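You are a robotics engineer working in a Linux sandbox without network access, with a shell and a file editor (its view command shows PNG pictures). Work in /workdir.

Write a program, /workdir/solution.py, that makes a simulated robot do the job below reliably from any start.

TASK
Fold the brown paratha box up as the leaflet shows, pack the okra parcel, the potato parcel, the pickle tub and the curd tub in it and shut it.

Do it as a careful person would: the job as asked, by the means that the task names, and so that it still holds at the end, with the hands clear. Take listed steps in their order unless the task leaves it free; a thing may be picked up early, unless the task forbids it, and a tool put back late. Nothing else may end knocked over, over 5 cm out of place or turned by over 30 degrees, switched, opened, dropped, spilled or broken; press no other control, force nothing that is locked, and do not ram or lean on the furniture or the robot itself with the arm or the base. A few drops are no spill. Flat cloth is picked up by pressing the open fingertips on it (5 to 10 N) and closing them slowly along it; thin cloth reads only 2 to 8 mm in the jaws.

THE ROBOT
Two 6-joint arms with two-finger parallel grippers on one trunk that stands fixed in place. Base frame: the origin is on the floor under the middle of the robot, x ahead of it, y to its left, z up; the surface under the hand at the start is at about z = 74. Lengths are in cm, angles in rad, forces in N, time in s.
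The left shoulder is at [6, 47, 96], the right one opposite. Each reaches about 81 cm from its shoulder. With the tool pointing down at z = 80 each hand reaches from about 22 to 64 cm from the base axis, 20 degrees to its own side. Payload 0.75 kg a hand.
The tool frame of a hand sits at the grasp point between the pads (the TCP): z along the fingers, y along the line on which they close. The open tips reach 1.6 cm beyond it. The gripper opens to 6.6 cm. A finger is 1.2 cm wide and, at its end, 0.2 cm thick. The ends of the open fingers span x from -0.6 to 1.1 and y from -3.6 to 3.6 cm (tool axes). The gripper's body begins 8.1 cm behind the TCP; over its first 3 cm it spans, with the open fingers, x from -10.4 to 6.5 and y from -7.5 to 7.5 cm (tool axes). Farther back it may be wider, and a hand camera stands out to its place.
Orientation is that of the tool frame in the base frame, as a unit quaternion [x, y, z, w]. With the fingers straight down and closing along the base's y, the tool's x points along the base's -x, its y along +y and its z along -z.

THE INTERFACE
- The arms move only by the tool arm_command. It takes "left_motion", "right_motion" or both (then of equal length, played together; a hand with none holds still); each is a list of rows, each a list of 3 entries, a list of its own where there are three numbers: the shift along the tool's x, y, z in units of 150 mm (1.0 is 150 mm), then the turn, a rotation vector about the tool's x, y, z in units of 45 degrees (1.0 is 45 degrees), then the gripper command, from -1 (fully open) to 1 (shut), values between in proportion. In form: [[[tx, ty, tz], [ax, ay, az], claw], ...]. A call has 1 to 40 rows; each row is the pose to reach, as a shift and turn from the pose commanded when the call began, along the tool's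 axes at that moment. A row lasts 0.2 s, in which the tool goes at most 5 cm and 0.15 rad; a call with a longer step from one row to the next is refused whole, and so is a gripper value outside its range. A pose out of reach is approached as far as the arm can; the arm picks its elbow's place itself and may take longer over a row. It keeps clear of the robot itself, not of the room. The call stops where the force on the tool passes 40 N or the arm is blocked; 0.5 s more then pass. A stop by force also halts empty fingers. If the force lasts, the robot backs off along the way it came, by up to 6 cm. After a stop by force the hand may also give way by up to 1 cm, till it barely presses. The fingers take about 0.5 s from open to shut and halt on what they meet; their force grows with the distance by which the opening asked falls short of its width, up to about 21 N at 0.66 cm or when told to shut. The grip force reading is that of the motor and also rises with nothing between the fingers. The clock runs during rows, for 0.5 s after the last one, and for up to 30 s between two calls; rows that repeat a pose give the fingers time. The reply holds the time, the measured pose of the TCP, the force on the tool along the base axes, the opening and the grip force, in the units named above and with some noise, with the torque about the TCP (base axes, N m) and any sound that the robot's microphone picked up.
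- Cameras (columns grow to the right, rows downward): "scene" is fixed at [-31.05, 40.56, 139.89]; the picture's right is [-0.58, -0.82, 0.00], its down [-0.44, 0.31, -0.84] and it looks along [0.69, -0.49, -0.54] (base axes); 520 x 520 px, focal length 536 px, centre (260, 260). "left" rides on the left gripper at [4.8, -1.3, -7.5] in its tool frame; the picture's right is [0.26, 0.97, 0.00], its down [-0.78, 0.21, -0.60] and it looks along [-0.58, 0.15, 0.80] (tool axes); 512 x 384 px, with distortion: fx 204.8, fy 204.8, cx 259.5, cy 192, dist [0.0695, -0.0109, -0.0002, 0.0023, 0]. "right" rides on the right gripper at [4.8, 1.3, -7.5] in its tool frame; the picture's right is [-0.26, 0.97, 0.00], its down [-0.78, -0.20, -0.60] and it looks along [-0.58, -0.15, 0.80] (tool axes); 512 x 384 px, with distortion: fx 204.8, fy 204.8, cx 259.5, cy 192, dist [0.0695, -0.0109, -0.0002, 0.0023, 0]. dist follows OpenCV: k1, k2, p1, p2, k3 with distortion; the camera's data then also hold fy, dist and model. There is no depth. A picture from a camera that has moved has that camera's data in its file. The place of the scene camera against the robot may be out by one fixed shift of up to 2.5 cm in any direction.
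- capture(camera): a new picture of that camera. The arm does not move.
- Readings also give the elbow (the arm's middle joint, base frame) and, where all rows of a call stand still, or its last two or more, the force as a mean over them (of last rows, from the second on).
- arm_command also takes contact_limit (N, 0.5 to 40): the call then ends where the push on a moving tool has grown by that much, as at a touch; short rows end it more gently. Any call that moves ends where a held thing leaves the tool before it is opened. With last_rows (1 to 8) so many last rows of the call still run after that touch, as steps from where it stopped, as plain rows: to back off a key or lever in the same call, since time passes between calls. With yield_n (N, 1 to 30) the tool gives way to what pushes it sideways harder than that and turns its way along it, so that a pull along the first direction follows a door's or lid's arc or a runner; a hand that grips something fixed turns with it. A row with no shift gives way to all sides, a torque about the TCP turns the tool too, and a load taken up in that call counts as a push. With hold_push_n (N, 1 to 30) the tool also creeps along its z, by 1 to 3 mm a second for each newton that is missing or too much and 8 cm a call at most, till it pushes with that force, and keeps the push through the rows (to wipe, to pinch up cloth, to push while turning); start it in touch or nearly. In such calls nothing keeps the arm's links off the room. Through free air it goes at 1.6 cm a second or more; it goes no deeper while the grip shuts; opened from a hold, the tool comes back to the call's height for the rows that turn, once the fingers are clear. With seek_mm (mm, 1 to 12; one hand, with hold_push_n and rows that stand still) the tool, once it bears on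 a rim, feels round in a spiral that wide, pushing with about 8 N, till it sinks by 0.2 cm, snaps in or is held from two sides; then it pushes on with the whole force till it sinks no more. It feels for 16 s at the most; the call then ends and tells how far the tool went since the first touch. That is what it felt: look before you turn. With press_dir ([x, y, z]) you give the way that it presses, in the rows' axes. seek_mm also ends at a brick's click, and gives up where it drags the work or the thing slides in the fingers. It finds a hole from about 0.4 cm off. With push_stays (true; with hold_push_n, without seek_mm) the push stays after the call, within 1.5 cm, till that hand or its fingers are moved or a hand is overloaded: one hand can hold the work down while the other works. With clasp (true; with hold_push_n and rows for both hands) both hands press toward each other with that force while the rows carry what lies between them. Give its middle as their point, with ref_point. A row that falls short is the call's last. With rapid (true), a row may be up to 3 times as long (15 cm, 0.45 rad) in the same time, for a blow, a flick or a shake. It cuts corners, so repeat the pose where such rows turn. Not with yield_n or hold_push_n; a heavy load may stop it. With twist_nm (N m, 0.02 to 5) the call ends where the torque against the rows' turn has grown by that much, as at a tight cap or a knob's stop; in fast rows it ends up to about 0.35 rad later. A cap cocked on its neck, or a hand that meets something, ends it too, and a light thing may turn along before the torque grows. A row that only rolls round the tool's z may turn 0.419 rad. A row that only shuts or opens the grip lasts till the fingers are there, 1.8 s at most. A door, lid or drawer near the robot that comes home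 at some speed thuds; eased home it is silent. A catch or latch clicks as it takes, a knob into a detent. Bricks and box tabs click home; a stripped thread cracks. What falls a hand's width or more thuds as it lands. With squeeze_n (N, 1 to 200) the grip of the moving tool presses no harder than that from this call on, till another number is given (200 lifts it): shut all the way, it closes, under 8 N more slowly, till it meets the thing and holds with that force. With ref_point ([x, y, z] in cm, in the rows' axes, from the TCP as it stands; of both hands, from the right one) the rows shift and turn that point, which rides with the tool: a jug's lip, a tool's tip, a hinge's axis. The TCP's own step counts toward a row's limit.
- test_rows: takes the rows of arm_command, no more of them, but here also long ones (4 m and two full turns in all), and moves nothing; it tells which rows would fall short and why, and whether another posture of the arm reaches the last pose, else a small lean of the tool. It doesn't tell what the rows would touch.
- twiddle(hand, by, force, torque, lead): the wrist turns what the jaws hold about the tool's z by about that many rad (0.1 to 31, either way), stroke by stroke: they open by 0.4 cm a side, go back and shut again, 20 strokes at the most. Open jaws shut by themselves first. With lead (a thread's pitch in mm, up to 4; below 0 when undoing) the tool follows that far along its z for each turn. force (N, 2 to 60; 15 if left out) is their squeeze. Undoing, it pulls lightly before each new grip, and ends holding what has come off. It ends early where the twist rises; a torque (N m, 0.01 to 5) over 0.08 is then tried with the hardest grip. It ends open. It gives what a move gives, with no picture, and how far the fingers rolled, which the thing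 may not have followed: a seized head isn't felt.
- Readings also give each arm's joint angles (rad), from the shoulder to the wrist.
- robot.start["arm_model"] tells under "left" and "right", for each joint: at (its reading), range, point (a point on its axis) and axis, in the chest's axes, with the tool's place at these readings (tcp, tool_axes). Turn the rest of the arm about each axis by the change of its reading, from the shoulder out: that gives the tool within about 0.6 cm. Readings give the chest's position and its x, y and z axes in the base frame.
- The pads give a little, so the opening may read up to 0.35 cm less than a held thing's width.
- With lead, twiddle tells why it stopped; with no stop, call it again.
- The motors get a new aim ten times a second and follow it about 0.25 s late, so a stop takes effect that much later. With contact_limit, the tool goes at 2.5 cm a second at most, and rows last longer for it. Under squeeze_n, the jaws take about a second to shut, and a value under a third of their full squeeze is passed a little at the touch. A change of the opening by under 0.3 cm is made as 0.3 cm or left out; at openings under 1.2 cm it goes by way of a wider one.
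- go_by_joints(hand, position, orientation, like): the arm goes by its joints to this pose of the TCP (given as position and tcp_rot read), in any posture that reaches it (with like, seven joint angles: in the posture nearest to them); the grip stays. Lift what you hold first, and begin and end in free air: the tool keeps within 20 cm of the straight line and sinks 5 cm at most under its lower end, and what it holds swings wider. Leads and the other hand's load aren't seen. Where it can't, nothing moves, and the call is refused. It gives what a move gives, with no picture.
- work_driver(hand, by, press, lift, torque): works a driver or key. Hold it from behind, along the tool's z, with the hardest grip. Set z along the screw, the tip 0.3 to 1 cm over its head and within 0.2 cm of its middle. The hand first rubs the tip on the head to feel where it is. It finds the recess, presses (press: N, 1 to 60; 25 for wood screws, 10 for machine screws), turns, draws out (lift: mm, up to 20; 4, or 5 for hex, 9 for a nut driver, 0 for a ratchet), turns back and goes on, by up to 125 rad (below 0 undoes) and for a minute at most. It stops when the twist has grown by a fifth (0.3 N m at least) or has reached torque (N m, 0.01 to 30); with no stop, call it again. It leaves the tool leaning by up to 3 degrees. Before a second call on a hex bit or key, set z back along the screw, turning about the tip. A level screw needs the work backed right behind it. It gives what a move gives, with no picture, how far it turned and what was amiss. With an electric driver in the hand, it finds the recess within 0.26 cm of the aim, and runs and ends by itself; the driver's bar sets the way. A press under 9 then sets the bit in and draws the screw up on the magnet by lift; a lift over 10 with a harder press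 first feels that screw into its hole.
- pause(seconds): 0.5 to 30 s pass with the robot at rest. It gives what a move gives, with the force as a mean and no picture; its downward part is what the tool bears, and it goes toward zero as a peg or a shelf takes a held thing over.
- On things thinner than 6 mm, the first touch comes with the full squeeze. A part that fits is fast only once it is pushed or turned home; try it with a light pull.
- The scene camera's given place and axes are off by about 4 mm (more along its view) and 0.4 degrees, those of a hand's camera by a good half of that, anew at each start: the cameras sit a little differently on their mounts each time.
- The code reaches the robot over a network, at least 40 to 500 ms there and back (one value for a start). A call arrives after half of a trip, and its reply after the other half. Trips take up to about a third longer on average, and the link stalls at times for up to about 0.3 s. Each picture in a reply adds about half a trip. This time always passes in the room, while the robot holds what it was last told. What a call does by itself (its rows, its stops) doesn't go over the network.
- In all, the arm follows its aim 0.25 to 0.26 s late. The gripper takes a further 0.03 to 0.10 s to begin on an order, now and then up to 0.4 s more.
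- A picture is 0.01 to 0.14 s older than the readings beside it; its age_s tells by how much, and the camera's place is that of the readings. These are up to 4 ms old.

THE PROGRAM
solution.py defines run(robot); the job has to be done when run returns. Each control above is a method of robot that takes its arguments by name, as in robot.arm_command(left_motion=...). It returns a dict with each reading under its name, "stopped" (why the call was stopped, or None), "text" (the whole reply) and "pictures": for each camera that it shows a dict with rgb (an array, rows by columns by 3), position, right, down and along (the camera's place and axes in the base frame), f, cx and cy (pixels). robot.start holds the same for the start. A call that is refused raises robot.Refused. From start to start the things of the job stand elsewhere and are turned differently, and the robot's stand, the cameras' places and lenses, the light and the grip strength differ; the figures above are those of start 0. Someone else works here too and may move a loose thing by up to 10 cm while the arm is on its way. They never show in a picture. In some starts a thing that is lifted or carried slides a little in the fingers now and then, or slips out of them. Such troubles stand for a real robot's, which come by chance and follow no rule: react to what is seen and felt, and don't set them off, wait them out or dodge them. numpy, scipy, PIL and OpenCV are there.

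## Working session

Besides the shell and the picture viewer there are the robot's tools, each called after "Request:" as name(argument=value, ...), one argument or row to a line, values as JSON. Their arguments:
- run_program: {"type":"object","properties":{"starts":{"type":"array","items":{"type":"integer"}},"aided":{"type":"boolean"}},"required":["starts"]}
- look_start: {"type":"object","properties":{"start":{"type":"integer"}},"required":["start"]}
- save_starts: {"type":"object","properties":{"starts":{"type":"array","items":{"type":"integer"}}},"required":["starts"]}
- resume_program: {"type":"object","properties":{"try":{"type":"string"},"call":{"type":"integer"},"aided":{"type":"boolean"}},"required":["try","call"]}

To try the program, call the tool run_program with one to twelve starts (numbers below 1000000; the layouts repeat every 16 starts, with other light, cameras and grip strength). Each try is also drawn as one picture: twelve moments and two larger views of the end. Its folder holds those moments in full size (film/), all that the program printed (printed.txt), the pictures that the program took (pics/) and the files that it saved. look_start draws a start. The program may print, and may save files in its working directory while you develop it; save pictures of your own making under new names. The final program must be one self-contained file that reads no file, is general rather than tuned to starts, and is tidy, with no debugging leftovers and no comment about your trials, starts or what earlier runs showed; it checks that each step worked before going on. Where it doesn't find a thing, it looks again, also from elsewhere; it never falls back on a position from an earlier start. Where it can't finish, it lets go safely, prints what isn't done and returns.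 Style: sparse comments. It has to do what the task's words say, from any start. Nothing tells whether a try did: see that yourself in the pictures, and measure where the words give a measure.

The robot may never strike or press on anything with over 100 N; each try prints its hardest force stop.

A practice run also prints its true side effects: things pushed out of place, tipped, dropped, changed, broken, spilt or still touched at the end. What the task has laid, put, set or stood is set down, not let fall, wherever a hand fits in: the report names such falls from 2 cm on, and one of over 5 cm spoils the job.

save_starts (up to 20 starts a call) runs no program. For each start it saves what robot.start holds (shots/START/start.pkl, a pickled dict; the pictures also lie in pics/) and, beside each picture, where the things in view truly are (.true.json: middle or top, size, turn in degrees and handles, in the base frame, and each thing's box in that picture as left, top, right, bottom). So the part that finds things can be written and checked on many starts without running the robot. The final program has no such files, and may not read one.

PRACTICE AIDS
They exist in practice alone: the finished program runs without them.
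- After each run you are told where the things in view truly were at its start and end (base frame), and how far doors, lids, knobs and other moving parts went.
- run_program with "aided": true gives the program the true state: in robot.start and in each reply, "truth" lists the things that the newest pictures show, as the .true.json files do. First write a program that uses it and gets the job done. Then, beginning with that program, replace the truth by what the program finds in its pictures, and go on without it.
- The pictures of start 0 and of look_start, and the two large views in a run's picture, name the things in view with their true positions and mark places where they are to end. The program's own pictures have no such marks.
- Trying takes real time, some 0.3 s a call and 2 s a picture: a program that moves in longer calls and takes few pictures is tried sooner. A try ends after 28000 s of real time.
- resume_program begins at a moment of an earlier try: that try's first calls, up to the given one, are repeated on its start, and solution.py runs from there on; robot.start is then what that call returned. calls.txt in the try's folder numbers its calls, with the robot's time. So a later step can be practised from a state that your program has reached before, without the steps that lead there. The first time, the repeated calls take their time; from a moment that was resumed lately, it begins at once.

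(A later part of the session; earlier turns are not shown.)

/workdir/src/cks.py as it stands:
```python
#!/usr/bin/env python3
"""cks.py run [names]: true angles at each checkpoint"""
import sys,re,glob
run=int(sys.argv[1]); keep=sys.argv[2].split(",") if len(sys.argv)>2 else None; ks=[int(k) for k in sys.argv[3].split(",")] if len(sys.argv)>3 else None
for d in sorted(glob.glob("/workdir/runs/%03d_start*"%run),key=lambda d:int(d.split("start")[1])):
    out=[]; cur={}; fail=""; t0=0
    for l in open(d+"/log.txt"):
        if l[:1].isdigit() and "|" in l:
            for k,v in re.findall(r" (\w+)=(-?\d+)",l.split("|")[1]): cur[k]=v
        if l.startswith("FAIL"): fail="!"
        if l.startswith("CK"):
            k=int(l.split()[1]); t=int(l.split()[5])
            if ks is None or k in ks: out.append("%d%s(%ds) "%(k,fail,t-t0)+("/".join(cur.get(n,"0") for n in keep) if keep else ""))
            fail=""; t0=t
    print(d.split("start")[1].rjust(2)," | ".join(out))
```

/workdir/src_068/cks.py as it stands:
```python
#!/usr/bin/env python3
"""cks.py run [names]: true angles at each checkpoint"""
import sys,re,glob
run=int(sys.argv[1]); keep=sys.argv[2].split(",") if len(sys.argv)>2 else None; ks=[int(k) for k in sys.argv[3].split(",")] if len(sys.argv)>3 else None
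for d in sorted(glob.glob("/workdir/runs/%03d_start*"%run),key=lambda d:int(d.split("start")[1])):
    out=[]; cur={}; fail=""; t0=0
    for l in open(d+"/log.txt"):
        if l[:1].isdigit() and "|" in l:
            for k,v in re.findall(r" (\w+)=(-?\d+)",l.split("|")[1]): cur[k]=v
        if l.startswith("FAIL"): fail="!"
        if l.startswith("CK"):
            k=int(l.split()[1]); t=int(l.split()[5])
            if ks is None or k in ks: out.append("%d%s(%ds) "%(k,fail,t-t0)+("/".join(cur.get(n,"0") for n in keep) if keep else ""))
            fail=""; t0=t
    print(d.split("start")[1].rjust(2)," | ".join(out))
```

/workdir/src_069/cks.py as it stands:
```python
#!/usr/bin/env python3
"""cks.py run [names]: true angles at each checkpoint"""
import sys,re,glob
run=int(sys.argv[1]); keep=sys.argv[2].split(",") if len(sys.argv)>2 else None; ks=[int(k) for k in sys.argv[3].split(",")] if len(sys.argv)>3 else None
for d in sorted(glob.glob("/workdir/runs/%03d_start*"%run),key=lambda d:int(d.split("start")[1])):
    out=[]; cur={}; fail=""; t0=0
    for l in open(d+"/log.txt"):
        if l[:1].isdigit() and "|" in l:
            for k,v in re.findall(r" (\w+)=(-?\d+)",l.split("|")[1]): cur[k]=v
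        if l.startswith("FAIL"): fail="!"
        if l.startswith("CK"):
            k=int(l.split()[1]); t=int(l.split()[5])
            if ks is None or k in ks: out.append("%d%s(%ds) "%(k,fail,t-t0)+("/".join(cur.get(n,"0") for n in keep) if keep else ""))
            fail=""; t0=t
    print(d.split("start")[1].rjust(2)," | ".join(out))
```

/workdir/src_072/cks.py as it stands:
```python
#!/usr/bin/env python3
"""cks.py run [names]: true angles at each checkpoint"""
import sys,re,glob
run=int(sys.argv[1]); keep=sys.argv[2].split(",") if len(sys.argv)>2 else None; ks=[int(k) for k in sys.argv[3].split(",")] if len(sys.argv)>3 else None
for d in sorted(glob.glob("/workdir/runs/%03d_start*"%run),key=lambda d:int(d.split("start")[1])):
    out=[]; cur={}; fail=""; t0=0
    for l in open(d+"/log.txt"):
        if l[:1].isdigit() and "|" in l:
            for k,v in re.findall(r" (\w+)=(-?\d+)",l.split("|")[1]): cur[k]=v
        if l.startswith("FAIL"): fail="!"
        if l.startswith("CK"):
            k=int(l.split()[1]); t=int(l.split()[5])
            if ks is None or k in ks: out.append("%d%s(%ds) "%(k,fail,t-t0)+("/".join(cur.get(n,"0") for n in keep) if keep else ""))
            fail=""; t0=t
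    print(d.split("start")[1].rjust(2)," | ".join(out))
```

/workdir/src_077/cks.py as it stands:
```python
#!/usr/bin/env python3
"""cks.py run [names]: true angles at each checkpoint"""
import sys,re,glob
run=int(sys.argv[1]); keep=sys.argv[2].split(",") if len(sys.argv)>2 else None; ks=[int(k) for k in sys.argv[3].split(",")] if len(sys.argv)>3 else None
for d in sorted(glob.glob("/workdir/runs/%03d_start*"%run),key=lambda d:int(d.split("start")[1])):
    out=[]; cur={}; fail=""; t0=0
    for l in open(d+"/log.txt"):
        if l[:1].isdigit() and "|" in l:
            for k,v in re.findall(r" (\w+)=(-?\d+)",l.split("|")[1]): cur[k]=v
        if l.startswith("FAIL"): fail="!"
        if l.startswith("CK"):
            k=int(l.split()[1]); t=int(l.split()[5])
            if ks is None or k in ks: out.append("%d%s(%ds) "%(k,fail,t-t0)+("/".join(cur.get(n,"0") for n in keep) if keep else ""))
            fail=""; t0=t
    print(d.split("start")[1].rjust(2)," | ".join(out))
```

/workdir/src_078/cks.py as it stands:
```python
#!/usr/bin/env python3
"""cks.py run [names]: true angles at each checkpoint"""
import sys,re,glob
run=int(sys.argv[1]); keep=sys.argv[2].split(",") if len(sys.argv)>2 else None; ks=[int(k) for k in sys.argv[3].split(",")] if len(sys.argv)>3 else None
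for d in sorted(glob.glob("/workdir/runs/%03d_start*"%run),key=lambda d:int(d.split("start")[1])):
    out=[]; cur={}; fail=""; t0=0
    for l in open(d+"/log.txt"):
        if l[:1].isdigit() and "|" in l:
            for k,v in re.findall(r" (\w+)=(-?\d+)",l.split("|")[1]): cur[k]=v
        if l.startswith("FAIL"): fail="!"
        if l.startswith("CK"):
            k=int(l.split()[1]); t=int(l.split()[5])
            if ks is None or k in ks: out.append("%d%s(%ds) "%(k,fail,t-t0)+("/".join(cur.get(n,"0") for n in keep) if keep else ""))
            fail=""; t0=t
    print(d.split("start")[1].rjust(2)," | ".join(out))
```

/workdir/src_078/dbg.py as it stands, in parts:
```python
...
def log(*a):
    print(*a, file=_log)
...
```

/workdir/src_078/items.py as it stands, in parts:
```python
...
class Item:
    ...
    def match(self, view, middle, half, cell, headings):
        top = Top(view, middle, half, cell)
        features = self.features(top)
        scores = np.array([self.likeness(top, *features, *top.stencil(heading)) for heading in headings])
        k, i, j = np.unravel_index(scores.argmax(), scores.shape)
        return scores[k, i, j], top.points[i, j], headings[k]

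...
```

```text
truly, at the start (base frame, cm): brown paratha box middle [43.6, -25.6, 74.1], turned 175.0 degrees; okra parcel middle [63.8, 14.5, 75.6], turned 148.0 degrees; brown paratha box inside top [43.6, -25.7, 74.2], turned 175.0 degrees; potato parcel middle [58.0, 18.1, 75.6], turned 150.0 degrees; pickle tub middle [57.5, 3.9, 75.8], turned 149.0 degrees; curd tub middle [51.4, 7.7, 75.8], turned 149.0 degrees; brown paratha box right front ear middle [32.6, -11.9, 74.1], turned to -0.0 degrees (shut 90.0, open 0.0); brown paratha box right side middle [31.4, -24.5, 74.1], turned to 0.0 degrees (shut 90.0, open 0.0); brown paratha box front wall middle [44.7, -13.1, 74.1], turned to -0.0 degrees (shut 90.0, open 0.0); brown paratha box wall top middle [45.0, -10.2, 74.1], turned to -0.0 degrees (shut 90.0, open 0.0); brown paratha box inner wall middle [45.2, -7.5, 74.1], turned to -0.0 degrees (shut 90.0, open 0.0); brown paratha box right back ear middle [30.4, -36.9, 74.1], turned to 0.0 degrees (shut 90.0, open 0.0); brown paratha box left front ear middle [56.9, -14.1, 74.1], turned to -0.0 degrees (shut 90.0, open 0.0); brown paratha box back wall middle [42.5, -38.1, 74.1], turned to -0.0 degrees (shut 90.0, open 0.0); order tray middle [58.4, 12.2, 74.6], turned 149.0 degrees; brown paratha box left side middle [55.8, -26.7, 74.1], turned to 0.0 degrees (shut 90.0, open 0.0)
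truly, at the end (base frame, cm): brown paratha box inside top [33.6, -20.5, 74.2], turned -159.0 degrees; brown paratha box right back ear middle [30.6, -32.0, 76.7], turned to 89.5 degrees (shut 90.0, open 0.0); brown paratha box back wall middle [37.1, -29.8, 76.7], turned to 87.7 degrees (shut 90.0, open 0.0); brown paratha box right lid wing middle [25.0, -23.9, 77.0], turned to 89.6 degrees (shut 90.0, open 0.0); brown paratha box right side middle [24.5, -23.8, 76.7], turned to 89.4 degrees (shut 90.0, open 0.0); brown paratha box lid middle [33.8, -20.9, 79.1], turned to 93.3 degrees (shut 90.0, open 0.0); brown paratha box left side middle [42.5, -17.0, 76.7], turned to 89.9 degrees (shut 90.0, open 0.0)
truly, parts that move: brown paratha box right front ear turns from 90 (shut) to 0 (open) degrees: -0 at the start, -75.9 to 131.2 on the way, 89.6 at the end; brown paratha box right side turns from 90 (shut) to 0 (open) degrees: 0 at the start, 0 to 163.3 on the way, 89.4 at the end; brown paratha box front wall turns from 90 (shut) to 0 (open) degrees: -0 at the start, -0.8 to 90.5 on the way, 89.5 at the end; brown paratha box wall top turns from 90 (shut) to 0 (open) degrees: -0 at the start, -1 to 88.5 on the way, 86.1 at the end; brown paratha box inner wall turns from 90 (shut) to 0 (open) degrees: -0 at the start, -0.1 to 152.1 on the way, 93.1 at the end; brown paratha box right back ear turns from 90 (shut) to 0 (open) degrees: 0 at the start, -81.2 to 168.4 on the way, 89.5 at the end; brown paratha box left front ear turns from 90 (shut) to 0 (open) degrees: -0 at the start, -13.8 to 133.5 on the way, 89.6 at the end; brown paratha box back wall turns from 90 (shut) to 0 (open) degrees: -0 at the start, -1.2 to 90.5 on the way, 87.7 at the end

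start 53: the program ran to its end; ended at 1394 s after 824 calls; force stops 0; side effects: none; picture: runs/078_start53/film.png
truly, at the start (base frame, cm): brown paratha box middle [49.7, -27.2, 74.1], turned -171.0 degrees; okra parcel middle [58.0, 9.8, 75.6], turned 136.0 degrees; brown paratha box inside top [49.8, -27.3, 74.2], turned -171.0 degrees; potato parcel middle [53.0, 14.5, 75.6], turned 138.0 degrees; pickle tub middle [49.8, 0.7, 75.8], turned 137.0 degrees; curd tub middle [44.5, 5.5, 75.8], turned 137.0 degrees; okra tiffin tier middle [52.3, 62.5, 76.4], turned -90.0 degrees; dal tiffin tier middle [53.3, 75.5, 76.4], turned -90.0 degrees; brown paratha box right side middle [37.7, -29.2, 74.1], turned to 0.0 degrees (shut 90.0, open 0.0); brown paratha box right front ear middle [35.7, -16.7, 74.1], turned to -0.0 degrees (shut 90.0, open 0.0); brown paratha box front wall middle [47.7, -14.8, 74.1], turned to -0.0 degrees (shut 90.0, open 0.0); brown paratha box wall top middle [47.3, -12.0, 74.1], turned to -0.0 degrees (shut 90.0, open 0.0); brown paratha box right back ear middle [39.7, -41.5, 74.1], turned to 0.0 degrees (shut 90.0, open 0.0); tiffin lid middle [64.6, 60.5, 75.3], turned -90.0 degrees; brown paratha box inner wall middle [46.9, -9.2, 74.1], turned to -0.0 degrees (shut 90.0, open 0.0); brown paratha box back wall middle [51.7, -39.6, 74.1], turned to -0.0 degrees (shut 90.0, open 0.0)
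truly, at the end (base frame, cm): brown paratha box middle [47.8, -24.5, 74.1], turned 156.0 degrees; brown paratha box back wall middle [43.7, -33.7, 76.7], turned to 87.8 degrees (shut 90.0, open 0.0); brown paratha box lid middle [47.6, -25.0, 79.0], turned to 94.0 degrees (shut 90.0, open 0.0); brown paratha box right lid wing middle [39.4, -21.1, 76.9], turned to 96.6 degrees (shut 90.0, open 0.0); brown paratha box right side middle [39.0, -20.6, 76.7], turned to 89.5 degrees (shut 90.0, open 0.0); brown paratha box left side middle [56.6, -28.4, 76.7], turned to 89.5 degrees (shut 90.0, open 0.0)
truly, parts that move: brown paratha box right side turns from 90 (shut) to 0 (open) degrees: 0 at the start, 0 to 164.4 on the way, 89.5 at the end; brown paratha box right front ear turns from 90 (shut) to 0 (open) degrees: -0 at the start, -75.7 to 136.5 on the way, 89.6 at the end; brown paratha box front wall turns from 90 (shut) to 0 (open) degrees: -0 at the start, -0.2 to 90.5 on the way, 89.5 at the end; brown paratha box wall top turns from 90 (shut) to 0 (open) degrees: -0 at the start, -0.2 to 87.5 on the way, 85.1 at the end; brown paratha box right back ear turns from 90 (shut) to 0 (open) degrees: 0 at the start, -81.7 to 171.7 on the way, 89.5 at the end; brown paratha box inner wall turns from 90 (shut) to 0 (open) degrees: -0 at the start, -0.1 to 150.5 on the way, 94.1 at the end; brown paratha box back wall turns from 90 (shut) to 0 (open) degrees: -0 at the start, -0.5 to 90.5 on the way, 87.8 at the end; brown paratha box left side turns from 90 (shut) to 0 (open) degrees: 0 at the start, 0 to 153.7 on the way, 89.5 at the end

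start 55: the program ran to its end; ended at 1808 s after 950 calls; force stops 5, the hardest at 48 N; side effects: none; picture: runs/078_start55/film.png
truly, at the start (base frame, cm): brown paratha box middle [33.8, -26.0, 74.1], turned 155.0 degrees; okra parcel middle [48.6, 15.2, 75.6], turned 179.0 degrees; brown paratha box inside top [33.8, -26.1, 74.2], turned 155.0 degrees; potato parcel middle [41.8, 15.3, 75.6], turned -179.0 degrees; pickle tub middle [48.7, 2.9, 75.8], turned 180.0 degrees; curd tub middle [41.5, 3.0, 75.8], turned 180.0 degrees; brown paratha box front wall middle [39.1, -14.6, 74.1], turned to -0.0 degrees (shut 90.0, open 0.0); brown paratha box left side middle [44.9, -31.1, 74.1], turned to -0.0 degrees (shut 90.0, open 0.0); brown paratha box wall top middle [40.3, -12.0, 74.1], turned to -0.0 degrees (shut 90.0, open 0.0); brown paratha box left front ear middle [50.2, -19.6, 74.1], turned to -0.0 degrees (shut 90.0, open 0.0); brown paratha box inner wall middle [41.5, -9.5, 74.1], turned to -0.0 degrees (shut 90.0, open 0.0); brown paratha box right side middle [22.7, -20.9, 74.1], turned to 0.0 degrees (shut 90.0, open 0.0); brown paratha box back wall middle [28.5, -37.4, 74.1], turned to -0.0 degrees (shut 90.0, open 0.0); brown paratha box right front ear middle [28.1, -9.4, 74.1], turned to -0.0 degrees (shut 90.0, open 0.0); brown paratha box left back ear middle [39.6, -42.5, 74.1], turned to 0.0 degrees (shut 90.0, open 0.0); order tray middle [45.2, 10.5, 74.6], turned 180.0 degrees
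truly, at the end (base frame, cm): brown paratha box inside top [33.3, -20.9, 74.2], turned -160.0 degrees; brown paratha box right back ear middle [30.1, -32.3, 76.7], turned to 89.5 degrees (shut 90.0, open 0.0); brown paratha box back wall middle [36.7, -30.3, 76.7], turned to 87.7 degrees (shut 90.0, open 0.0); brown paratha box right lid wing middle [24.7, -24.1, 77.2], turned to 94.1 degrees (shut 90.0, open 0.0); brown paratha box right side middle [24.2, -24.1, 76.7], turned to 89.2 degrees (shut 90.0, open 0.0); brown paratha box lid middle [33.4, -21.3, 79.3], turned to 92.4 degrees (shut 90.0, open 0.0); order tray middle [45.2, 10.2, 74.6], turned -179.0 degrees; brown paratha box left side middle [42.3, -17.5, 76.7], turned to 89.2 degrees (shut 90.0, open 0.0)
truly, parts that move: brown paratha box front wall turns from 90 (shut) to 0 (open) degrees: -0 at the start, -1.9 to 90.5 on the way, 89.5 at the end; brown paratha box left side turns from 90 (shut) to 0 (open) degrees: -0 at the start, -0 to 165.8 on the way, 89.2 at the end; brown paratha box wall top turns from 90 (shut) to 0 (open) degrees: -0 at the start, -0.2 to 88.5 on the way, 86.6 at the end; brown paratha box left front ear turns from 90 (shut) to 0 (open) degrees: -0 at the start, -81 to 129.9 on the way, 89.6 at the end; brown paratha box inner wall turns from 90 (shut) to 0 (open) degrees: -0 at the start, -0.1 to 153.4 on the way, 92.6 at the end; brown paratha box right side turns from 90 (shut) to 0 (open) degrees: 0 at the start, 0 to 161.3 on the way, 89.2 at the end; brown paratha box back wall turns from 90 (shut) to 0 (open) degrees: -0 at the start, -1.3 to 90.5 on the way, 87.7 at the end; brown paratha box right front ear turns from 90 (shut) to 0 (open) degrees: -0 at the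 start, -71.4 to 128.7 on the way, 89.6 at the end

start 56: the program ran to its end; ended at 1585 s after 901 calls; force stops 3, the hardest at 40 N; side effects: ob tray was pushed out of place; picture: runs/078_start56/film.png
truly, at the start (base frame, cm): brown paratha box middle [42.5, -11.5, 74.1], turned 164.0 degrees; okra parcel middle [57.1, 20.8, 75.7], turned 146.0 degrees; brown paratha box inside top [42.5, -11.6, 74.2], turned 164.0 degrees; potato parcel middle [51.4, 24.6, 75.7], turned 148.0 degrees; pickle tub middle [50.6, 10.4, 76.0], turned 147.0 degrees; curd tub middle [44.6, 14.4, 76.0], turned 147.0 degrees; order tray middle [51.7, 18.7, 74.8], turned 147.0 degrees; brown paratha box right side middle [30.7, -8.2, 74.1], turned to 0.0 degrees (shut 90.0, open 0.0); brown paratha box right front ear middle [34.2, 3.9, 74.1], turned to -0.0 degrees (shut 90.0, open 0.0); brown paratha box inner wall middle [47.4, 6.0, 74.1], turned to -0.0 degrees (shut 90.0, open 0.0); brown paratha box wall top middle [46.6, 3.3, 74.1], turned to -0.0 degrees (shut 90.0, open 0.0); brown paratha box right back ear middle [27.4, -20.3, 74.1], turned to 0.0 degrees (shut 90.0, open 0.0); brown paratha box front wall middle [45.9, 0.6, 74.1], turned to -0.0 degrees (shut 90.0, open 0.0); brown paratha box back wall middle [39.1, -23.6, 74.1], turned to 0.0 degrees (shut 90.0, open 0.0); brown paratha box right lid wing middle [24.8, -32.7, 74.1], turned to 0.0 degrees (shut 90.0, open 0.0); brown paratha box left side middle [54.3, -14.8, 74.1], turned to 0.0 degrees (shut 90.0, open 0.0)
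truly, at the end (base frame, cm): brown paratha box middle [41.6, -9.0, 74.1], turned -111.0 degrees; okra parcel middle [44.1, -10.0, 75.4], turned -21.0 degrees; brown paratha box inside top [41.7, -9.0, 74.2], turned -111.0 degrees; potato parcel middle [40.1, -8.1, 75.4], turned -21.0 degrees; pickle tub middle [37.1, -3.1, 75.6], turned -167.0 degrees; curd tub middle [34.2, -10.3, 75.6], turned -168.0 degrees; brown paratha box right back ear middle [48.2, -18.9, 76.8], turned to 88.7 degrees (shut 90.0, open 0.0); brown paratha box right side middle [38.1, -18.0, 76.7], turned to 88.1 degrees (shut 90.0, open 0.0); brown paratha box back wall middle [53.1, -13.4, 75.3], turned to 27.2 degrees (shut 90.0, open 0.0); brown paratha box right lid wing middle [57.7, -25.1, 84.6], turned to 91.2 degrees (shut 90.0, open 0.0); brown paratha box left back ear middle [53.2, -6.1, 76.7], turned to 89.9 degrees (shut 90.0, open 0.0); brown paratha box lid middle [62.0, -16.9, 82.7], turned to 13.5 degrees (shut 90.0, open 0.0); brown paratha box wall top middle [32.5, -5.4, 79.4], turned to 65.5 degrees (shut 90.0, open 0.0); brown paratha box inner wall middle [33.2, -5.7, 77.0], turned to 102.7 degrees (shut 90.0, open 0.0); brown paratha box left side middle [45.1, 0.0, 76.7], turned to 88.7 degrees (shut 90.0, open 0.0); brown paratha box front wall middle [32.3, -5.3, 76.7], turned to 89.2 degrees (shut 90.0, open 0.0)
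truly, parts that move: brown paratha box right side turns from 90 (shut) to 0 (open) degrees: 0 at the start, 0 to 154.1 on the way, 88.1 at the end; brown paratha box right front ear turns from 90 (shut) to 0 (open) degrees: -0 at the start, -44.5 to 132.1 on the way, 89.6 at the end; brown paratha box inner wall turns from 90 (shut) to 0 (open) degrees: -0 at the start, -0.1 to 146.6 on the way, 102.7 at the end; brown paratha box wall top turns from 90 (shut) to 0 (open) degrees: -0 at the start, -0.4 to 88.1 on the way, 65.5 at the end; brown paratha box right back ear turns from 90 (shut) to 0 (open) degrees: 0 at the start, -44.4 to 171.9 on the way, 88.7 at the end; brown paratha box front wall turns from 90 (shut) to 0 (open) degrees: -0 at the start, -3.4 to 90.6 on the way, 89.2 at the end; brown paratha box back wall turns from 90 (shut) to 0 (open) degrees: 0 at the start, -2.7 to 90.8 on the way, 27.2 at the end; brown paratha box right lid wing turns from 90 (shut) to 0 (open) degrees: 0 at the start, -1.5 to 160.2 on the way, 91.2 at the end

start 57: the program ran to its end; ended at 1284 s after 825 calls; force stops 0; side effects: none; picture: runs/078_start57/film.png
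truly, at the start (base frame, cm): brown paratha box middle [27.0, -28.3, 74.1], turned 167.0 degrees; okra parcel middle [51.3, 7.6, 75.6], turned 110.0 degrees; brown paratha box inside top [27.0, -28.4, 74.2], turned 167.0 degrees; potato parcel middle [48.8, 13.9, 75.6], turned 112.0 degrees; pickle tub middle [39.9, 2.9, 75.8], turned 111.0 degrees; curd tub middle [37.3, 9.6, 75.8], turned 111.0 degrees; brown paratha box left front ear middle [41.8, -18.8, 74.1], turned to -0.0 degrees (shut 90.0, open 0.0); brown paratha box front wall middle [29.9, -16.0, 74.1], turned to -0.0 degrees (shut 90.0, open 0.0); brown paratha box wall top middle [30.6, -13.3, 74.1], turned to -0.0 degrees (shut 90.0, open 0.0); brown paratha box left side middle [38.9, -31.1, 74.1], turned to 0.0 degrees (shut 90.0, open 0.0); brown paratha box inner wall middle [31.2, -10.6, 74.1], turned to -0.0 degrees (shut 90.0, open 0.0); order tray middle [45.6, 9.0, 74.6], turned 111.0 degrees; brown paratha box left back ear middle [35.9, -43.3, 74.1], turned to 0.0 degrees (shut 90.0, open 0.0); brown paratha box back wall middle [24.1, -40.5, 74.1], turned to -0.0 degrees (shut 90.0, open 0.0); leaflet middle [64.8, -31.6, 87.3], turned -88.0 degrees; brown paratha box left lid wing middle [32.2, -55.4, 74.1], turned to 0.0 degrees (shut 90.0, open 0.0)
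truly, at the end (base frame, cm): brown paratha box inside top [32.8, -19.3, 74.2], turned -160.0 degrees; brown paratha box right back ear middle [29.8, -30.7, 76.7], turned to 89.6 degrees (shut 90.0, open 0.0); brown paratha box back wall middle [36.3, -28.6, 76.7], turned to 87.7 degrees (shut 90.0, open 0.0); brown paratha box right lid wing middle [24.3, -22.5, 77.2], turned to 94.4 degrees (shut 90.0, open 0.0); brown paratha box right side middle [23.8, -22.5, 76.7], turned to 89.2 degrees (shut 90.0, open 0.0); brown paratha box lid middle [33.0, -19.7, 79.2], turned to 92.6 degrees (shut 90.0, open 0.0); order tray middle [45.6, 9.0, 74.6], turned 111.0 degrees; leaflet middle [65.0, -31.6, 87.3], turned -89.0 degrees
truly, parts that move: brown paratha box left front ear turns from 90 (shut) to 0 (open) degrees: -0 at the start, -5 to 130.5 on the way, 89.6 at the end; brown paratha box front wall turns from 90 (shut) to 0 (open) degrees: -0 at the start, -2.7 to 92.7 on the way, 89.5 at the end; brown paratha box wall top turns from 90 (shut) to 0 (open) degrees: -0 at the start, -0.8 to 87.4 on the way, 85.1 at the end; brown paratha box left side turns from 90 (shut) to 0 (open) degrees: 0 at the start, 0 to 140.8 on the way, 89.4 at the end; brown paratha box inner wall turns from 90 (shut) to 0 (open) degrees: -0 at the start, -0 to 150 on the way, 94.1 at the end; brown paratha box left back ear turns from 90 (shut) to 0 (open) degrees: 0 at the start, -5 to 172 on the way, 89.5 at the end; brown paratha box back wall turns from 90 (shut) to 0 (open) degrees: -0 at the start, -0.3 to 90.5 on the way, 87.7 at the end; brown paratha box left lid wing turns from 90 (shut) to 0 (open) degrees: 0 at the start, 0 to 151 on the way, 88 at the end

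start 58: the program ran to its end; ended at 1880 s after 968 calls; force stops 2, the hardest at 41 N; side effects: ob tray was pushed out of place; picture: runs/078_start58/film.png
truly, at the start (base frame, cm): brown paratha box middle [33.1, -27.6, 74.1], turned 152.0 degrees; okra parcel middle [41.5, 15.8, 75.6], turned -102.0 degrees; brown paratha box inside top [33.1, -27.7, 74.2], turned 152.0 degrees; potato parcel middle [40.1, 9.2, 75.6], turned -100.0 degrees; pickle tub middle [53.6, 13.6, 75.8], turned -101.0 degrees; curd tub middle [52.1, 6.5, 75.8], turned -101.0 degrees; order tray middle [45.5, 11.6, 74.6], turned -101.0 degrees; brown paratha box right front ear middle [28.3, -10.7, 74.1], turned to -0.0 degrees (shut 90.0, open 0.0); brown paratha box front wall middle [39.0, -16.5, 74.1], turned to -0.0 degrees (shut 90.0, open 0.0); brown paratha box wall top middle [40.4, -14.0, 74.1], turned to -0.0 degrees (shut 90.0, open 0.0); brown paratha box inner wall middle [41.7, -11.5, 74.1], turned to -0.0 degrees (shut 90.0, open 0.0); brown paratha box right side middle [22.4, -21.9, 74.1], turned to 0.0 degrees (shut 90.0, open 0.0); brown paratha box left front ear middle [49.8, -22.1, 74.1], turned to -0.0 degrees (shut 90.0, open 0.0); brown paratha box left side middle [43.9, -33.3, 74.1], turned to 0.0 degrees (shut 90.0, open 0.0); brown paratha box right back ear middle [16.5, -32.9, 74.1], turned to 0.0 degrees (shut 90.0, open 0.0); brown paratha box back wall middle [27.3, -38.7, 74.1], turned to -0.0 degrees (shut 90.0, open 0.0)
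truly, at the end (base frame, cm): brown paratha box middle [31.2, -19.8, 74.1], turned 176.0 degrees; okra parcel middle [30.1, -23.1, 75.4], turned 85.0 degrees; brown paratha box inside top [31.2, -19.9, 74.2], turned 176.0 degrees; potato parcel middle [30.1, -18.4, 75.4], turned 86.0 degrees; pickle tub middle [34.0, -14.1, 75.6], turned 142.0 degrees; curd tub middle [27.0, -13.5, 75.6], turned -137.0 degrees; brown paratha box lid flap middle [28.8, -50.0, 89.2], turned to 60.9 degrees (shut 90.0, open 0.0); brown paratha box right lid wing middle [20.4, -40.8, 83.5], turned to 94.4 degrees (shut 90.0, open 0.0); brown paratha box lid middle [29.4, -42.4, 81.6], turned to 12.5 degrees (shut 90.0, open 0.0); brown paratha box left lid wing middle [39.5, -42.4, 83.4], turned to 66.3 degrees (shut 90.0, open 0.0); brown paratha box right back ear middle [23.6, -29.1, 76.7], turned to 87.1 degrees (shut 90.0, open 0.0); brown paratha box back wall middle [30.2, -32.1, 75.1], turned to 22.3 degrees (shut 90.0, open 0.0); brown paratha box left back ear middle [37.3, -30.0, 76.7], turned to 90.6 degrees (shut 90.0, open 0.0); brown paratha box right side middle [21.6, -19.0, 76.7], turned to 89.1 degrees (shut 90.0, open 0.0); brown paratha box left side middle [40.8, -20.5, 76.7], turned to 88.5 degrees (shut 90.0, open 0.0); okra tiffin tier middle [37.3, 62.5, 76.4], turned -90.0 degrees
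truly, parts that move: brown paratha box right front ear turns from 90 (shut) to 0 (open) degrees: -0 at the start, -44.8 to 131.5 on the way, 89.6 at the end; brown paratha box front wall turns from 90 (shut) to 0 (open) degrees: -0 at the start, -2.9 to 90.5 on the way, 89 at the end; brown paratha box wall top turns from 90 (shut) to 0 (open) degrees: -0 at the start, -0.1 to 88.2 on the way, 60.2 at the end; brown paratha box inner wall turns from 90 (shut) to 0 (open) degrees: -0 at the start, -0.1 to 147.1 on the way, 103.5 at the end; brown paratha box right side turns from 90 (shut) to 0 (open) degrees: 0 at the start, 0 to 154 on the way, 89.1 at the end; brown paratha box left front ear turns from 90 (shut) to 0 (open) degrees: -0 at the start, -78.7 to 130.7 on the way, 89.5 at the end; brown paratha box left side turns from 90 (shut) to 0 (open) degrees: 0 at the start, 0 to 164.8 on the way, 88.5 at the end; brown paratha box right back ear turns from 90 (shut) to 0 (open) degrees: 0 at the start, -44.7 to 167.2 on the way, 87.1 at the end

start 60: the program ran to its end; ended at 1552 s after 1008 calls; force stops 1, the hardest at 40 N; side effects: none; picture: runs/078_start60/film.png
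truly, at the start (base frame, cm): brown paratha box middle [27.9, -9.9, 74.1], turned 164.0 degrees; okra parcel middle [41.0, 19.6, 75.6], turned 84.0 degrees; brown paratha box inside top [27.9, -10.1, 74.2], turned 164.0 degrees; potato parcel middle [41.6, 26.4, 75.6], turned 86.0 degrees; pickle tub middle [28.7, 20.6, 75.8], turned 85.0 degrees; curd tub middle [29.4, 27.7, 75.8], turned 85.0 degrees; brown paratha box front wall middle [31.3, 2.2, 74.1], turned to -0.0 degrees (shut 90.0, open 0.0); brown paratha box left front ear middle [43.1, -1.1, 74.1], turned to -0.0 degrees (shut 90.0, open 0.0); brown paratha box wall top middle [32.1, 4.9, 74.1], turned to -0.0 degrees (shut 90.0, open 0.0); brown paratha box inner wall middle [32.8, 7.6, 74.1], turned to -0.0 degrees (shut 90.0, open 0.0); brown paratha box left side middle [39.7, -13.3, 74.1], turned to 0.0 degrees (shut 90.0, open 0.0); brown paratha box back wall middle [24.5, -22.0, 74.1], turned to -0.0 degrees (shut 90.0, open 0.0); brown paratha box left back ear middle [36.2, -25.3, 74.1], turned to 0.0 degrees (shut 90.0, open 0.0); order tray middle [36.5, 23.4, 74.6], turned 85.0 degrees; leaflet middle [65.5, -22.2, 87.3], turned -84.0 degrees; brown paratha box lid middle [21.2, -33.8, 74.1], turned to 0.0 degrees (shut 90.0, open 0.0)
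truly, at the end (base frame, cm): brown paratha box inside top [33.4, -21.8, 74.2], turned -160.0 degrees; brown paratha box right back ear middle [30.2, -33.2, 76.7], turned to 89.6 degrees (shut 90.0, open 0.0); order tray middle [36.5, 23.4, 74.6], turned 85.0 degrees; brown paratha box back wall middle [36.8, -31.1, 76.7], turned to 87.7 degrees (shut 90.0, open 0.0); brown paratha box right lid wing middle [25.0, -24.9, 77.2], turned to 97.8 degrees (shut 90.0, open 0.0); brown paratha box right side middle [24.3, -25.0, 76.7], turned to 89.2 degrees (shut 90.0, open 0.0); brown paratha box lid middle [33.5, -22.2, 79.3], turned to 92.5 degrees (shut 90.0, open 0.0); brown paratha box left side middle [42.4, -18.4, 76.7], turned to 89.2 degrees (shut 90.0, open 0.0)
truly, parts that move: brown paratha box front wall turns from 90 (shut) to 0 (open) degrees: -0 at the start, -2.4 to 91.4 on the way, 89.5 at the end; brown paratha box left front ear turns from 90 (shut) to 0 (open) degrees: -0 at the start, -24.2 to 132 on the way, 89.6 at the end; brown paratha box wall top turns from 90 (shut) to 0 (open) degrees: -0 at the start, -0.2 to 87.9 on the way, 85.3 at the end; brown paratha box inner wall turns from 90 (shut) to 0 (open) degrees: -0 at the start, -0.1 to 150.4 on the way, 93.8 at the end; brown paratha box left side turns from 90 (shut) to 0 (open) degrees: 0 at the start, 0 to 148.8 on the way, 89.2 at the end; brown paratha box back wall turns from 90 (shut) to 0 (open) degrees: -0 at the start, -1.3 to 90.5 on the way, 87.7 at the end; brown paratha box left back ear turns from 90 (shut) to 0 (open) degrees: 0 at the start, -24.2 to 172 on the way, 89.6 at the end; brown paratha box lid turns from 90 (shut) to 0 (open) degrees: 0 at the start, -0.2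 to 92.5 on the way, 92.5 at the end

start 62: the program ran to its end; ended at 1677 s after 862 calls; force stops 1, the hardest at 40 N; side effects: none; picture: runs/078_start62/film.png
truly, at the start (base frame, cm): brown paratha box middle [33.2, -23.1, 74.1], turned -172.0 degrees; okra parcel middle [40.9, 17.0, 75.6], turned -87.0 degrees; brown paratha box inside top [33.2, -23.2, 74.2], turned -172.0 degrees; potato parcel middle [41.4, 10.2, 75.6], turned -85.0 degrees; pickle tub middle [53.2, 18.0, 75.8], turned -86.0 degrees; curd tub middle [53.7, 10.8, 75.8], turned -86.0 degrees; brown paratha box left side middle [45.3, -21.4, 74.1], turned to 0.0 degrees (shut 90.0, open 0.0); brown paratha box front wall middle [31.4, -10.7, 74.1], turned to -0.0 degrees (shut 90.0, open 0.0); brown paratha box left front ear middle [43.4, -8.9, 74.1], turned to -0.0 degrees (shut 90.0, open 0.0); brown paratha box wall top middle [31.0, -7.9, 74.1], turned to -0.0 degrees (shut 90.0, open 0.0); brown paratha box inner wall middle [30.6, -5.1, 74.1], turned to -0.0 degrees (shut 90.0, open 0.0); brown paratha box back wall middle [35.0, -35.6, 74.1], turned to -0.0 degrees (shut 90.0, open 0.0); brown paratha box right side middle [21.1, -24.9, 74.1], turned to 0.0 degrees (shut 90.0, open 0.0); brown paratha box left back ear middle [47.0, -33.7, 74.1], turned to 0.0 degrees (shut 90.0, open 0.0); order tray middle [45.9, 13.9, 74.6], turned -86.0 degrees; brown paratha box right front ear middle [19.3, -12.4, 74.1], turned to -0.0 degrees (shut 90.0, open 0.0)
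truly, at the end (base frame, cm): brown paratha box inside top [32.4, -18.7, 74.2], turned -159.0 degrees; brown paratha box back wall middle [36.0, -28.0, 76.7], turned to 87.7 degrees (shut 90.0, open 0.0); okra tiffin tier middle [42.3, 62.5, 76.4], turned -90.0 degrees; brown paratha box right lid wing middle [23.9, -22.1, 77.1], turned to 92.2 degrees (shut 90.0, open 0.0); brown paratha box right side middle [23.4, -22.1, 76.7], turned to 89.3 degrees (shut 90.0, open 0.0); brown paratha box lid middle [32.6, -19.1, 79.2], turned to 92.6 degrees (shut 90.0, open 0.0); order tray middle [45.9, 13.9, 74.6], turned -86.0 degrees; tiffin lid middle [54.6, 60.5, 75.3], turned -90.0 degrees
truly, parts that move: brown paratha box left side turns from 90 (shut) to 0 (open) degrees: 0 at the start, 0 to 164.2 on the way, 89.4 at the end; brown paratha box front wall turns from 90 (shut) to 0 (open) degrees: -0 at the start, -2.8 to 90.5 on the way, 89.5 at the end; brown paratha box left front ear turns from 90 (shut) to 0 (open) degrees: -0 at the start, -79.1 to 130.7 on the way, 89.6 at the end; brown paratha box wall top turns from 90 (shut) to 0 (open) degrees: -0 at the start, -1.2 to 88.3 on the way, 85.8 at the end; brown paratha box inner wall turns from 90 (shut) to 0 (open) degrees: -0 at the start, -0.1 to 153.4 on the way, 93.4 at the end; brown paratha box back wall turns from 90 (shut) to 0 (open) degrees: -0 at the start, -1.6 to 90.5 on the way, 87.7 at the end; brown paratha box right side turns from 90 (shut) to 0 (open) degrees: 0 at the start, 0 to 154.2 on the way, 89.3 at the end; brown paratha box left back ear turns from 90 (shut) to 0 (open) degrees: 0 at the start, -81.3 to 172 on the way, 89.5 at the end

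start 63: the program ran to its end; ended at 1455 s after 765 calls; force stops 2, the hardest at 40 N; side effects: none; picture: runs/078_start63/film.png
truly, at the start (base frame, cm): brown paratha box middle [35.1, -20.5, 74.1], turned -175.0 degrees; okra parcel middle [49.2, 15.7, 75.6], turned 96.0 degrees; brown paratha box inside top [35.1, -20.6, 74.2], turned -175.0 degrees; potato parcel middle [48.3, 22.5, 75.6], turned 98.0 degrees; pickle tub middle [37.0, 14.0, 75.8], turned 97.0 degrees; curd tub middle [36.1, 21.1, 75.8], turned 97.0 degrees; brown paratha box wall top middle [33.8, -5.1, 74.1], turned to -0.0 degrees (shut 90.0, open 0.0); brown paratha box inner wall middle [33.6, -2.3, 74.1], turned to -0.0 degrees (shut 90.0, open 0.0); brown paratha box front wall middle [34.1, -7.9, 74.1], turned to -0.0 degrees (shut 90.0, open 0.0); brown paratha box right front ear middle [21.9, -8.9, 74.1], turned to -0.0 degrees (shut 90.0, open 0.0); order tray middle [44.0, 18.5, 74.6], turned 97.0 degrees; brown paratha box right side middle [22.9, -21.5, 74.1], turned to 0.0 degrees (shut 90.0, open 0.0); brown paratha box left front ear middle [46.2, -6.9, 74.1], turned to -0.0 degrees (shut 90.0, open 0.0); brown paratha box left side middle [47.3, -19.5, 74.1], turned to 0.0 degrees (shut 90.0, open 0.0); brown paratha box back wall middle [36.1, -33.0, 74.1], turned to -0.0 degrees (shut 90.0, open 0.0); brown paratha box right back ear middle [24.0, -33.9, 74.1], turned to 0.0 degrees (shut 90.0, open 0.0)
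truly, at the end (base frame, cm): brown paratha box inside top [33.0, -19.6, 74.2], turned -161.0 degrees; brown paratha box back wall middle [36.3, -28.9, 76.7], turned to 87.8 degrees (shut 90.0, open 0.0); order tray middle [44.0, 18.5, 74.6], turned 97.0 degrees; brown paratha box right lid wing middle [24.3, -22.7, 77.0], turned to 90.5 degrees (shut 90.0, open 0.0); brown paratha box right side middle [23.9, -22.7, 76.7], turned to 89.3 degrees (shut 90.0, open 0.0); brown paratha box lid middle [33.2, -20.0, 79.1], turned to 93.2 degrees (shut 90.0, open 0.0); okra tiffin tier middle [37.3, 72.5, 76.4], turned -90.0 degrees
truly, parts that move: brown paratha box wall top turns from 90 (shut) to 0 (open) degrees: -0 at the start, -0.1 to 88.2 on the way, 87.4 at the end; brown paratha box inner wall turns from 90 (shut) to 0 (open) degrees: -0 at the start, -0.1 to 151.9 on the way, 91.8 at the end; brown paratha box front wall turns from 90 (shut) to 0 (open) degrees: -0 at the start, -1.5 to 90.5 on the way, 89.5 at the end; brown paratha box right front ear turns from 90 (shut) to 0 (open) degrees: -0 at the start, -53.3 to 131.4 on the way, 89.6 at the end; brown paratha box right side turns from 90 (shut) to 0 (open) degrees: 0 at the start, 0 to 155.9 on the way, 89.3 at the end; brown paratha box left front ear turns from 90 (shut) to 0 (open) degrees: -0 at the start, -13.2 to 132.6 on the way, 89.6 at the end; brown paratha box left side turns from 90 (shut) to 0 (open) degrees: 0 at the start, 0 to 145.5 on the way, 89.3 at the end; brown paratha box back wall turns from 90 (shut) to 0 (open) degrees: -0 at the start, -1.2 to 90.5 on the way, 87.8 at the end
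```

```bash
cd /workdir/src; ./cks.py 78 | cut -c1-200; grep -H "^FAIL\|^BALK" ../runs/078_start*/log.txt | sed 's/.*start//; s/log.txt//; s/File "[^"]*", //g' | cut -c1-150 | head -30
```

```text
48 1(68s)  | 2(304s)  | 3(112s)  | 4(125s)  | 5(45s)  | 6(90s)  | 7(358s)  | 8(40s)  | 9(59s)  | 10(221s)  | 11(58s) 
50 1(97s)  | 2(271s)  | 3(144s)  | 4(120s)  | 5(50s)  | 6(107s)  | 7(352s)  | 8(68s)  | 9(43s)  | 10(191s)  | 11(66s) 
51 1(88s)  | 2(396s)  | 3(145s)  | 4(109s)  | 5(47s)  | 6(130s)  | 7(292s)  | 8(66s)  | 9(43s)  | 10(208s)  | 11(66s) 
52 1(78s)  | 2(258s)  | 3(122s)  | 4(104s)  | 5(44s)  | 6(95s)  | 7(262s)  | 8(65s)  | 9(64s)  | 10(269s)  | 11(60s) 
53 1(79s)  | 2(264s)  | 3(115s)  | 4(103s)  | 5(40s)  | 6(89s)  | 7(254s)  | 8(58s)  | 9(41s)  | 10(292s)  | 11(59s) 
55 1(85s)  | 2(383s)  | 3(132s)  | 4(126s)  | 5(50s)  | 6!(310s)  | 7(329s)  | 8(68s)  | 9(45s)  | 10(212s)  | 11(68s) 
56 1(80s)  | 2(320s)  | 3(120s)  | 4(103s)  | 5(44s)  | 6(91s)  | 7(239s)  | 8(59s)  | 9(39s)  | 10(245s)  | 11!(245s) 
57 1(83s)  | 2(199s)  | 3(108s)  | 4(93s)  | 5(38s)  | 6(120s)  | 7(265s)  | 8(54s)  | 9(35s)  | 10(231s)  | 11(58s) 
58 1(89s)  | 2(295s)  | 3(138s)  | 4(118s)  | 5(79s)  | 6(107s)  | 7(363s)  | 8(49s)  | 9(70s)  | 10(306s)  | 11!(266s) 
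60 1(78s)  | 2(358s)  | 3(117s)  | 4(93s)  | 5(39s)  | 6(83s)  | 7(414s)  | 8(56s)  | 9(39s)  | 10(218s)  | 11(57s) 
62 1(86s)  | 2(388s)  | 3(140s)  | 4(158s)  | 5(54s)  | 6(104s)  | 7(289s)  | 8(68s)  | 9(49s)  | 10(272s)  | 11(69s) 
63 1(93s)  | 2(263s)  | 3(129s)  | 4(118s)  | 5(49s)  | 6(103s)  | 7(308s)  | 8(47s)  | 9(47s)  | 10(232s)  | 11(66s) 
48/:BALK 533 ['  line 1346, in release', '    self.move(*ways, k.pose(-1, along + 0.3, 8 + 0.6 * self.load()[1], 0, FULL_GAP), away)', '    ~~~~~~~~~^
48/:BALK 537 ['  line 1113, in look_from', '    self.fly(hand, p, R)', '    ~~~~~~~~^^^^^^^^^^^^', '  line 1067, in fly']
48/:BALK 541 ['  line 1113, in look_from', '    self.fly(hand, p, R)', '    ~~~~~~~~^^^^^^^^^^^^', '  line 1067, in fly']
55/:BALK 422 ['  line 1171, in carry_out', '    work.do(*option)', '    ~~~~~~~^^^^^^^^^', '  line 1479, in do']
55/:FAIL 589 roll Trouble('time is up')
55/:BALK 589 ['    f(self, *a, **k); return old(self, *a, **k)', '    ~^^^^^^^^^^^^^^^', '  line 2216, in _', '    if shop.rig.reading["time"] > SPY.u
56/:BALK 810 ['  line 1814, in tuck', '    self.go(*(self.spanning(k, lid, lean, FULL_GAP) for lid, lean in ((62, -34), (66, -10), (70, 5))), step=0.8
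56/:BALK 823 ['  line 950, in slide', '    self.go(k.pose(0, middle, 7.5, 0, 5), k.pose(0, middle, self.GRIP, 0, 5), squeeze_n=200)', '    ~~~~~~~^^^^
56/:BALK 850 ['  line 1814, in tuck', '    self.go(*(self.spanning(k, lid, lean, FULL_GAP) for lid, lean in ((62, -34), (66, -10), (70, 5))), step=0.8
56/:BALK 882 ['  line 1814, in tuck', '    self.go(*(self.spanning(k, lid, lean, FULL_GAP) for lid, lean in ((62, -34), (66, -10), (70, 5))), step=0.8
56/:FAIL 901 shut Trouble('time is up')
56/:BALK 901 ['    f(self, *a, **k); return old(self, *a, **k)', '    ~^^^^^^^^^^^^^^^', '  line 2216, in _', '    if shop.rig.reading["time"] > SPY.u
57/:BALK 370 ['  line 1490, in do', '    self.follow([self.rolling(k, angle) for angle in angles], (k.out,), push=-3 * UP)', '    ~~~~~~~~~~~^^^^^^^^^
58/:BALK 875 ['  line 1171, in carry_out', '    work.do(*option)', '    ~~~~~~~^^^^^^^^^', '  line 1806, in do']
58/:BALK 906 ['  line 1171, in carry_out', '    work.do(*option)', '    ~~~~~~~^^^^^^^^^', '  line 1806, in do']
58/:BALK 941 ['  line 1814, in tuck', '    self.go(*(self.spanning(k, lid, lean, FULL_GAP) for lid, lean in ((62, -34), (66, -10), (70, 5))), step=0.8
58/:FAIL 964 shut Trouble('time is up')
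58/:BALK 964 ['    f(self, *a, **k); return old(self, *a, **k)', '    ~^^^^^^^^^^^^^^^', '  line 2216, in _', '    if shop.rig.reading["time"] > SPY.u
```

```bash
cd /workdir/src; python3 - <<'EOF'
import glob,re,collections
C=collections.defaultdict(str)
for d in sorted(glob.glob("/workdir/runs/078_start*")):
    st=d.split("start")[1]; L=open(d+"/log.txt").read().split("\n"); s=collections.defaultdict(str)
    for i,l in enumerate(L):
        m=re.match(r"TAKE \d+ (.*?) rest (\d+).* pick sq (\S+)",l)
        if m:
            n="".join(w[0] for w in m[1].split()); nx=next((x for x in L[i+1:i+6] if x.startswith("BEND")),None)
            s[n]+= "x" if float(m[3])<=2.5 else "s" if nx and nx.endswith(" 20") else "+"
    print(st," ".join("%s:%s"%kv for kv in s.items()))
EOF
```

```text
48 ls:x+ rs:s iw:+ llw:+ lf:xs rlw:+
50 ls:+ rs:+ iw:+ lf:+ llw:+ rlw:ss+
51 ls:+ rs:ss iw:+ lf:+ llw:+ rlw:+
52 ls:x+ rs:+ iw:+ llw:s+ lf:+ rlw:+
53 rs:s+ ls:+ iw:+ llw:+ lf:+ rlw:+
55 ls:s+ rs:ss+ iw:+ lf:s+ llw:+ rlw:+
56 ls:+ rs:ss+ iw:+ llw:+ lf:+ rlw:+
57 ls:+ rs:s+ iw:+ lf:+ llw:+ rlw:ss
58 ls:+ rs:xs iw:+ llw:+ lf:+ rlw:xss+
60 ls:s+ rs:xsssx+ iw:+ llw:+ lf:+ rlw:ssssssss+
62 ls:+ rs:ss iw:+ llw:+ lf:+ rlw:+
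63 ls:s+ rs:+ iw:+ llw:+ lf:s rlw:+
```

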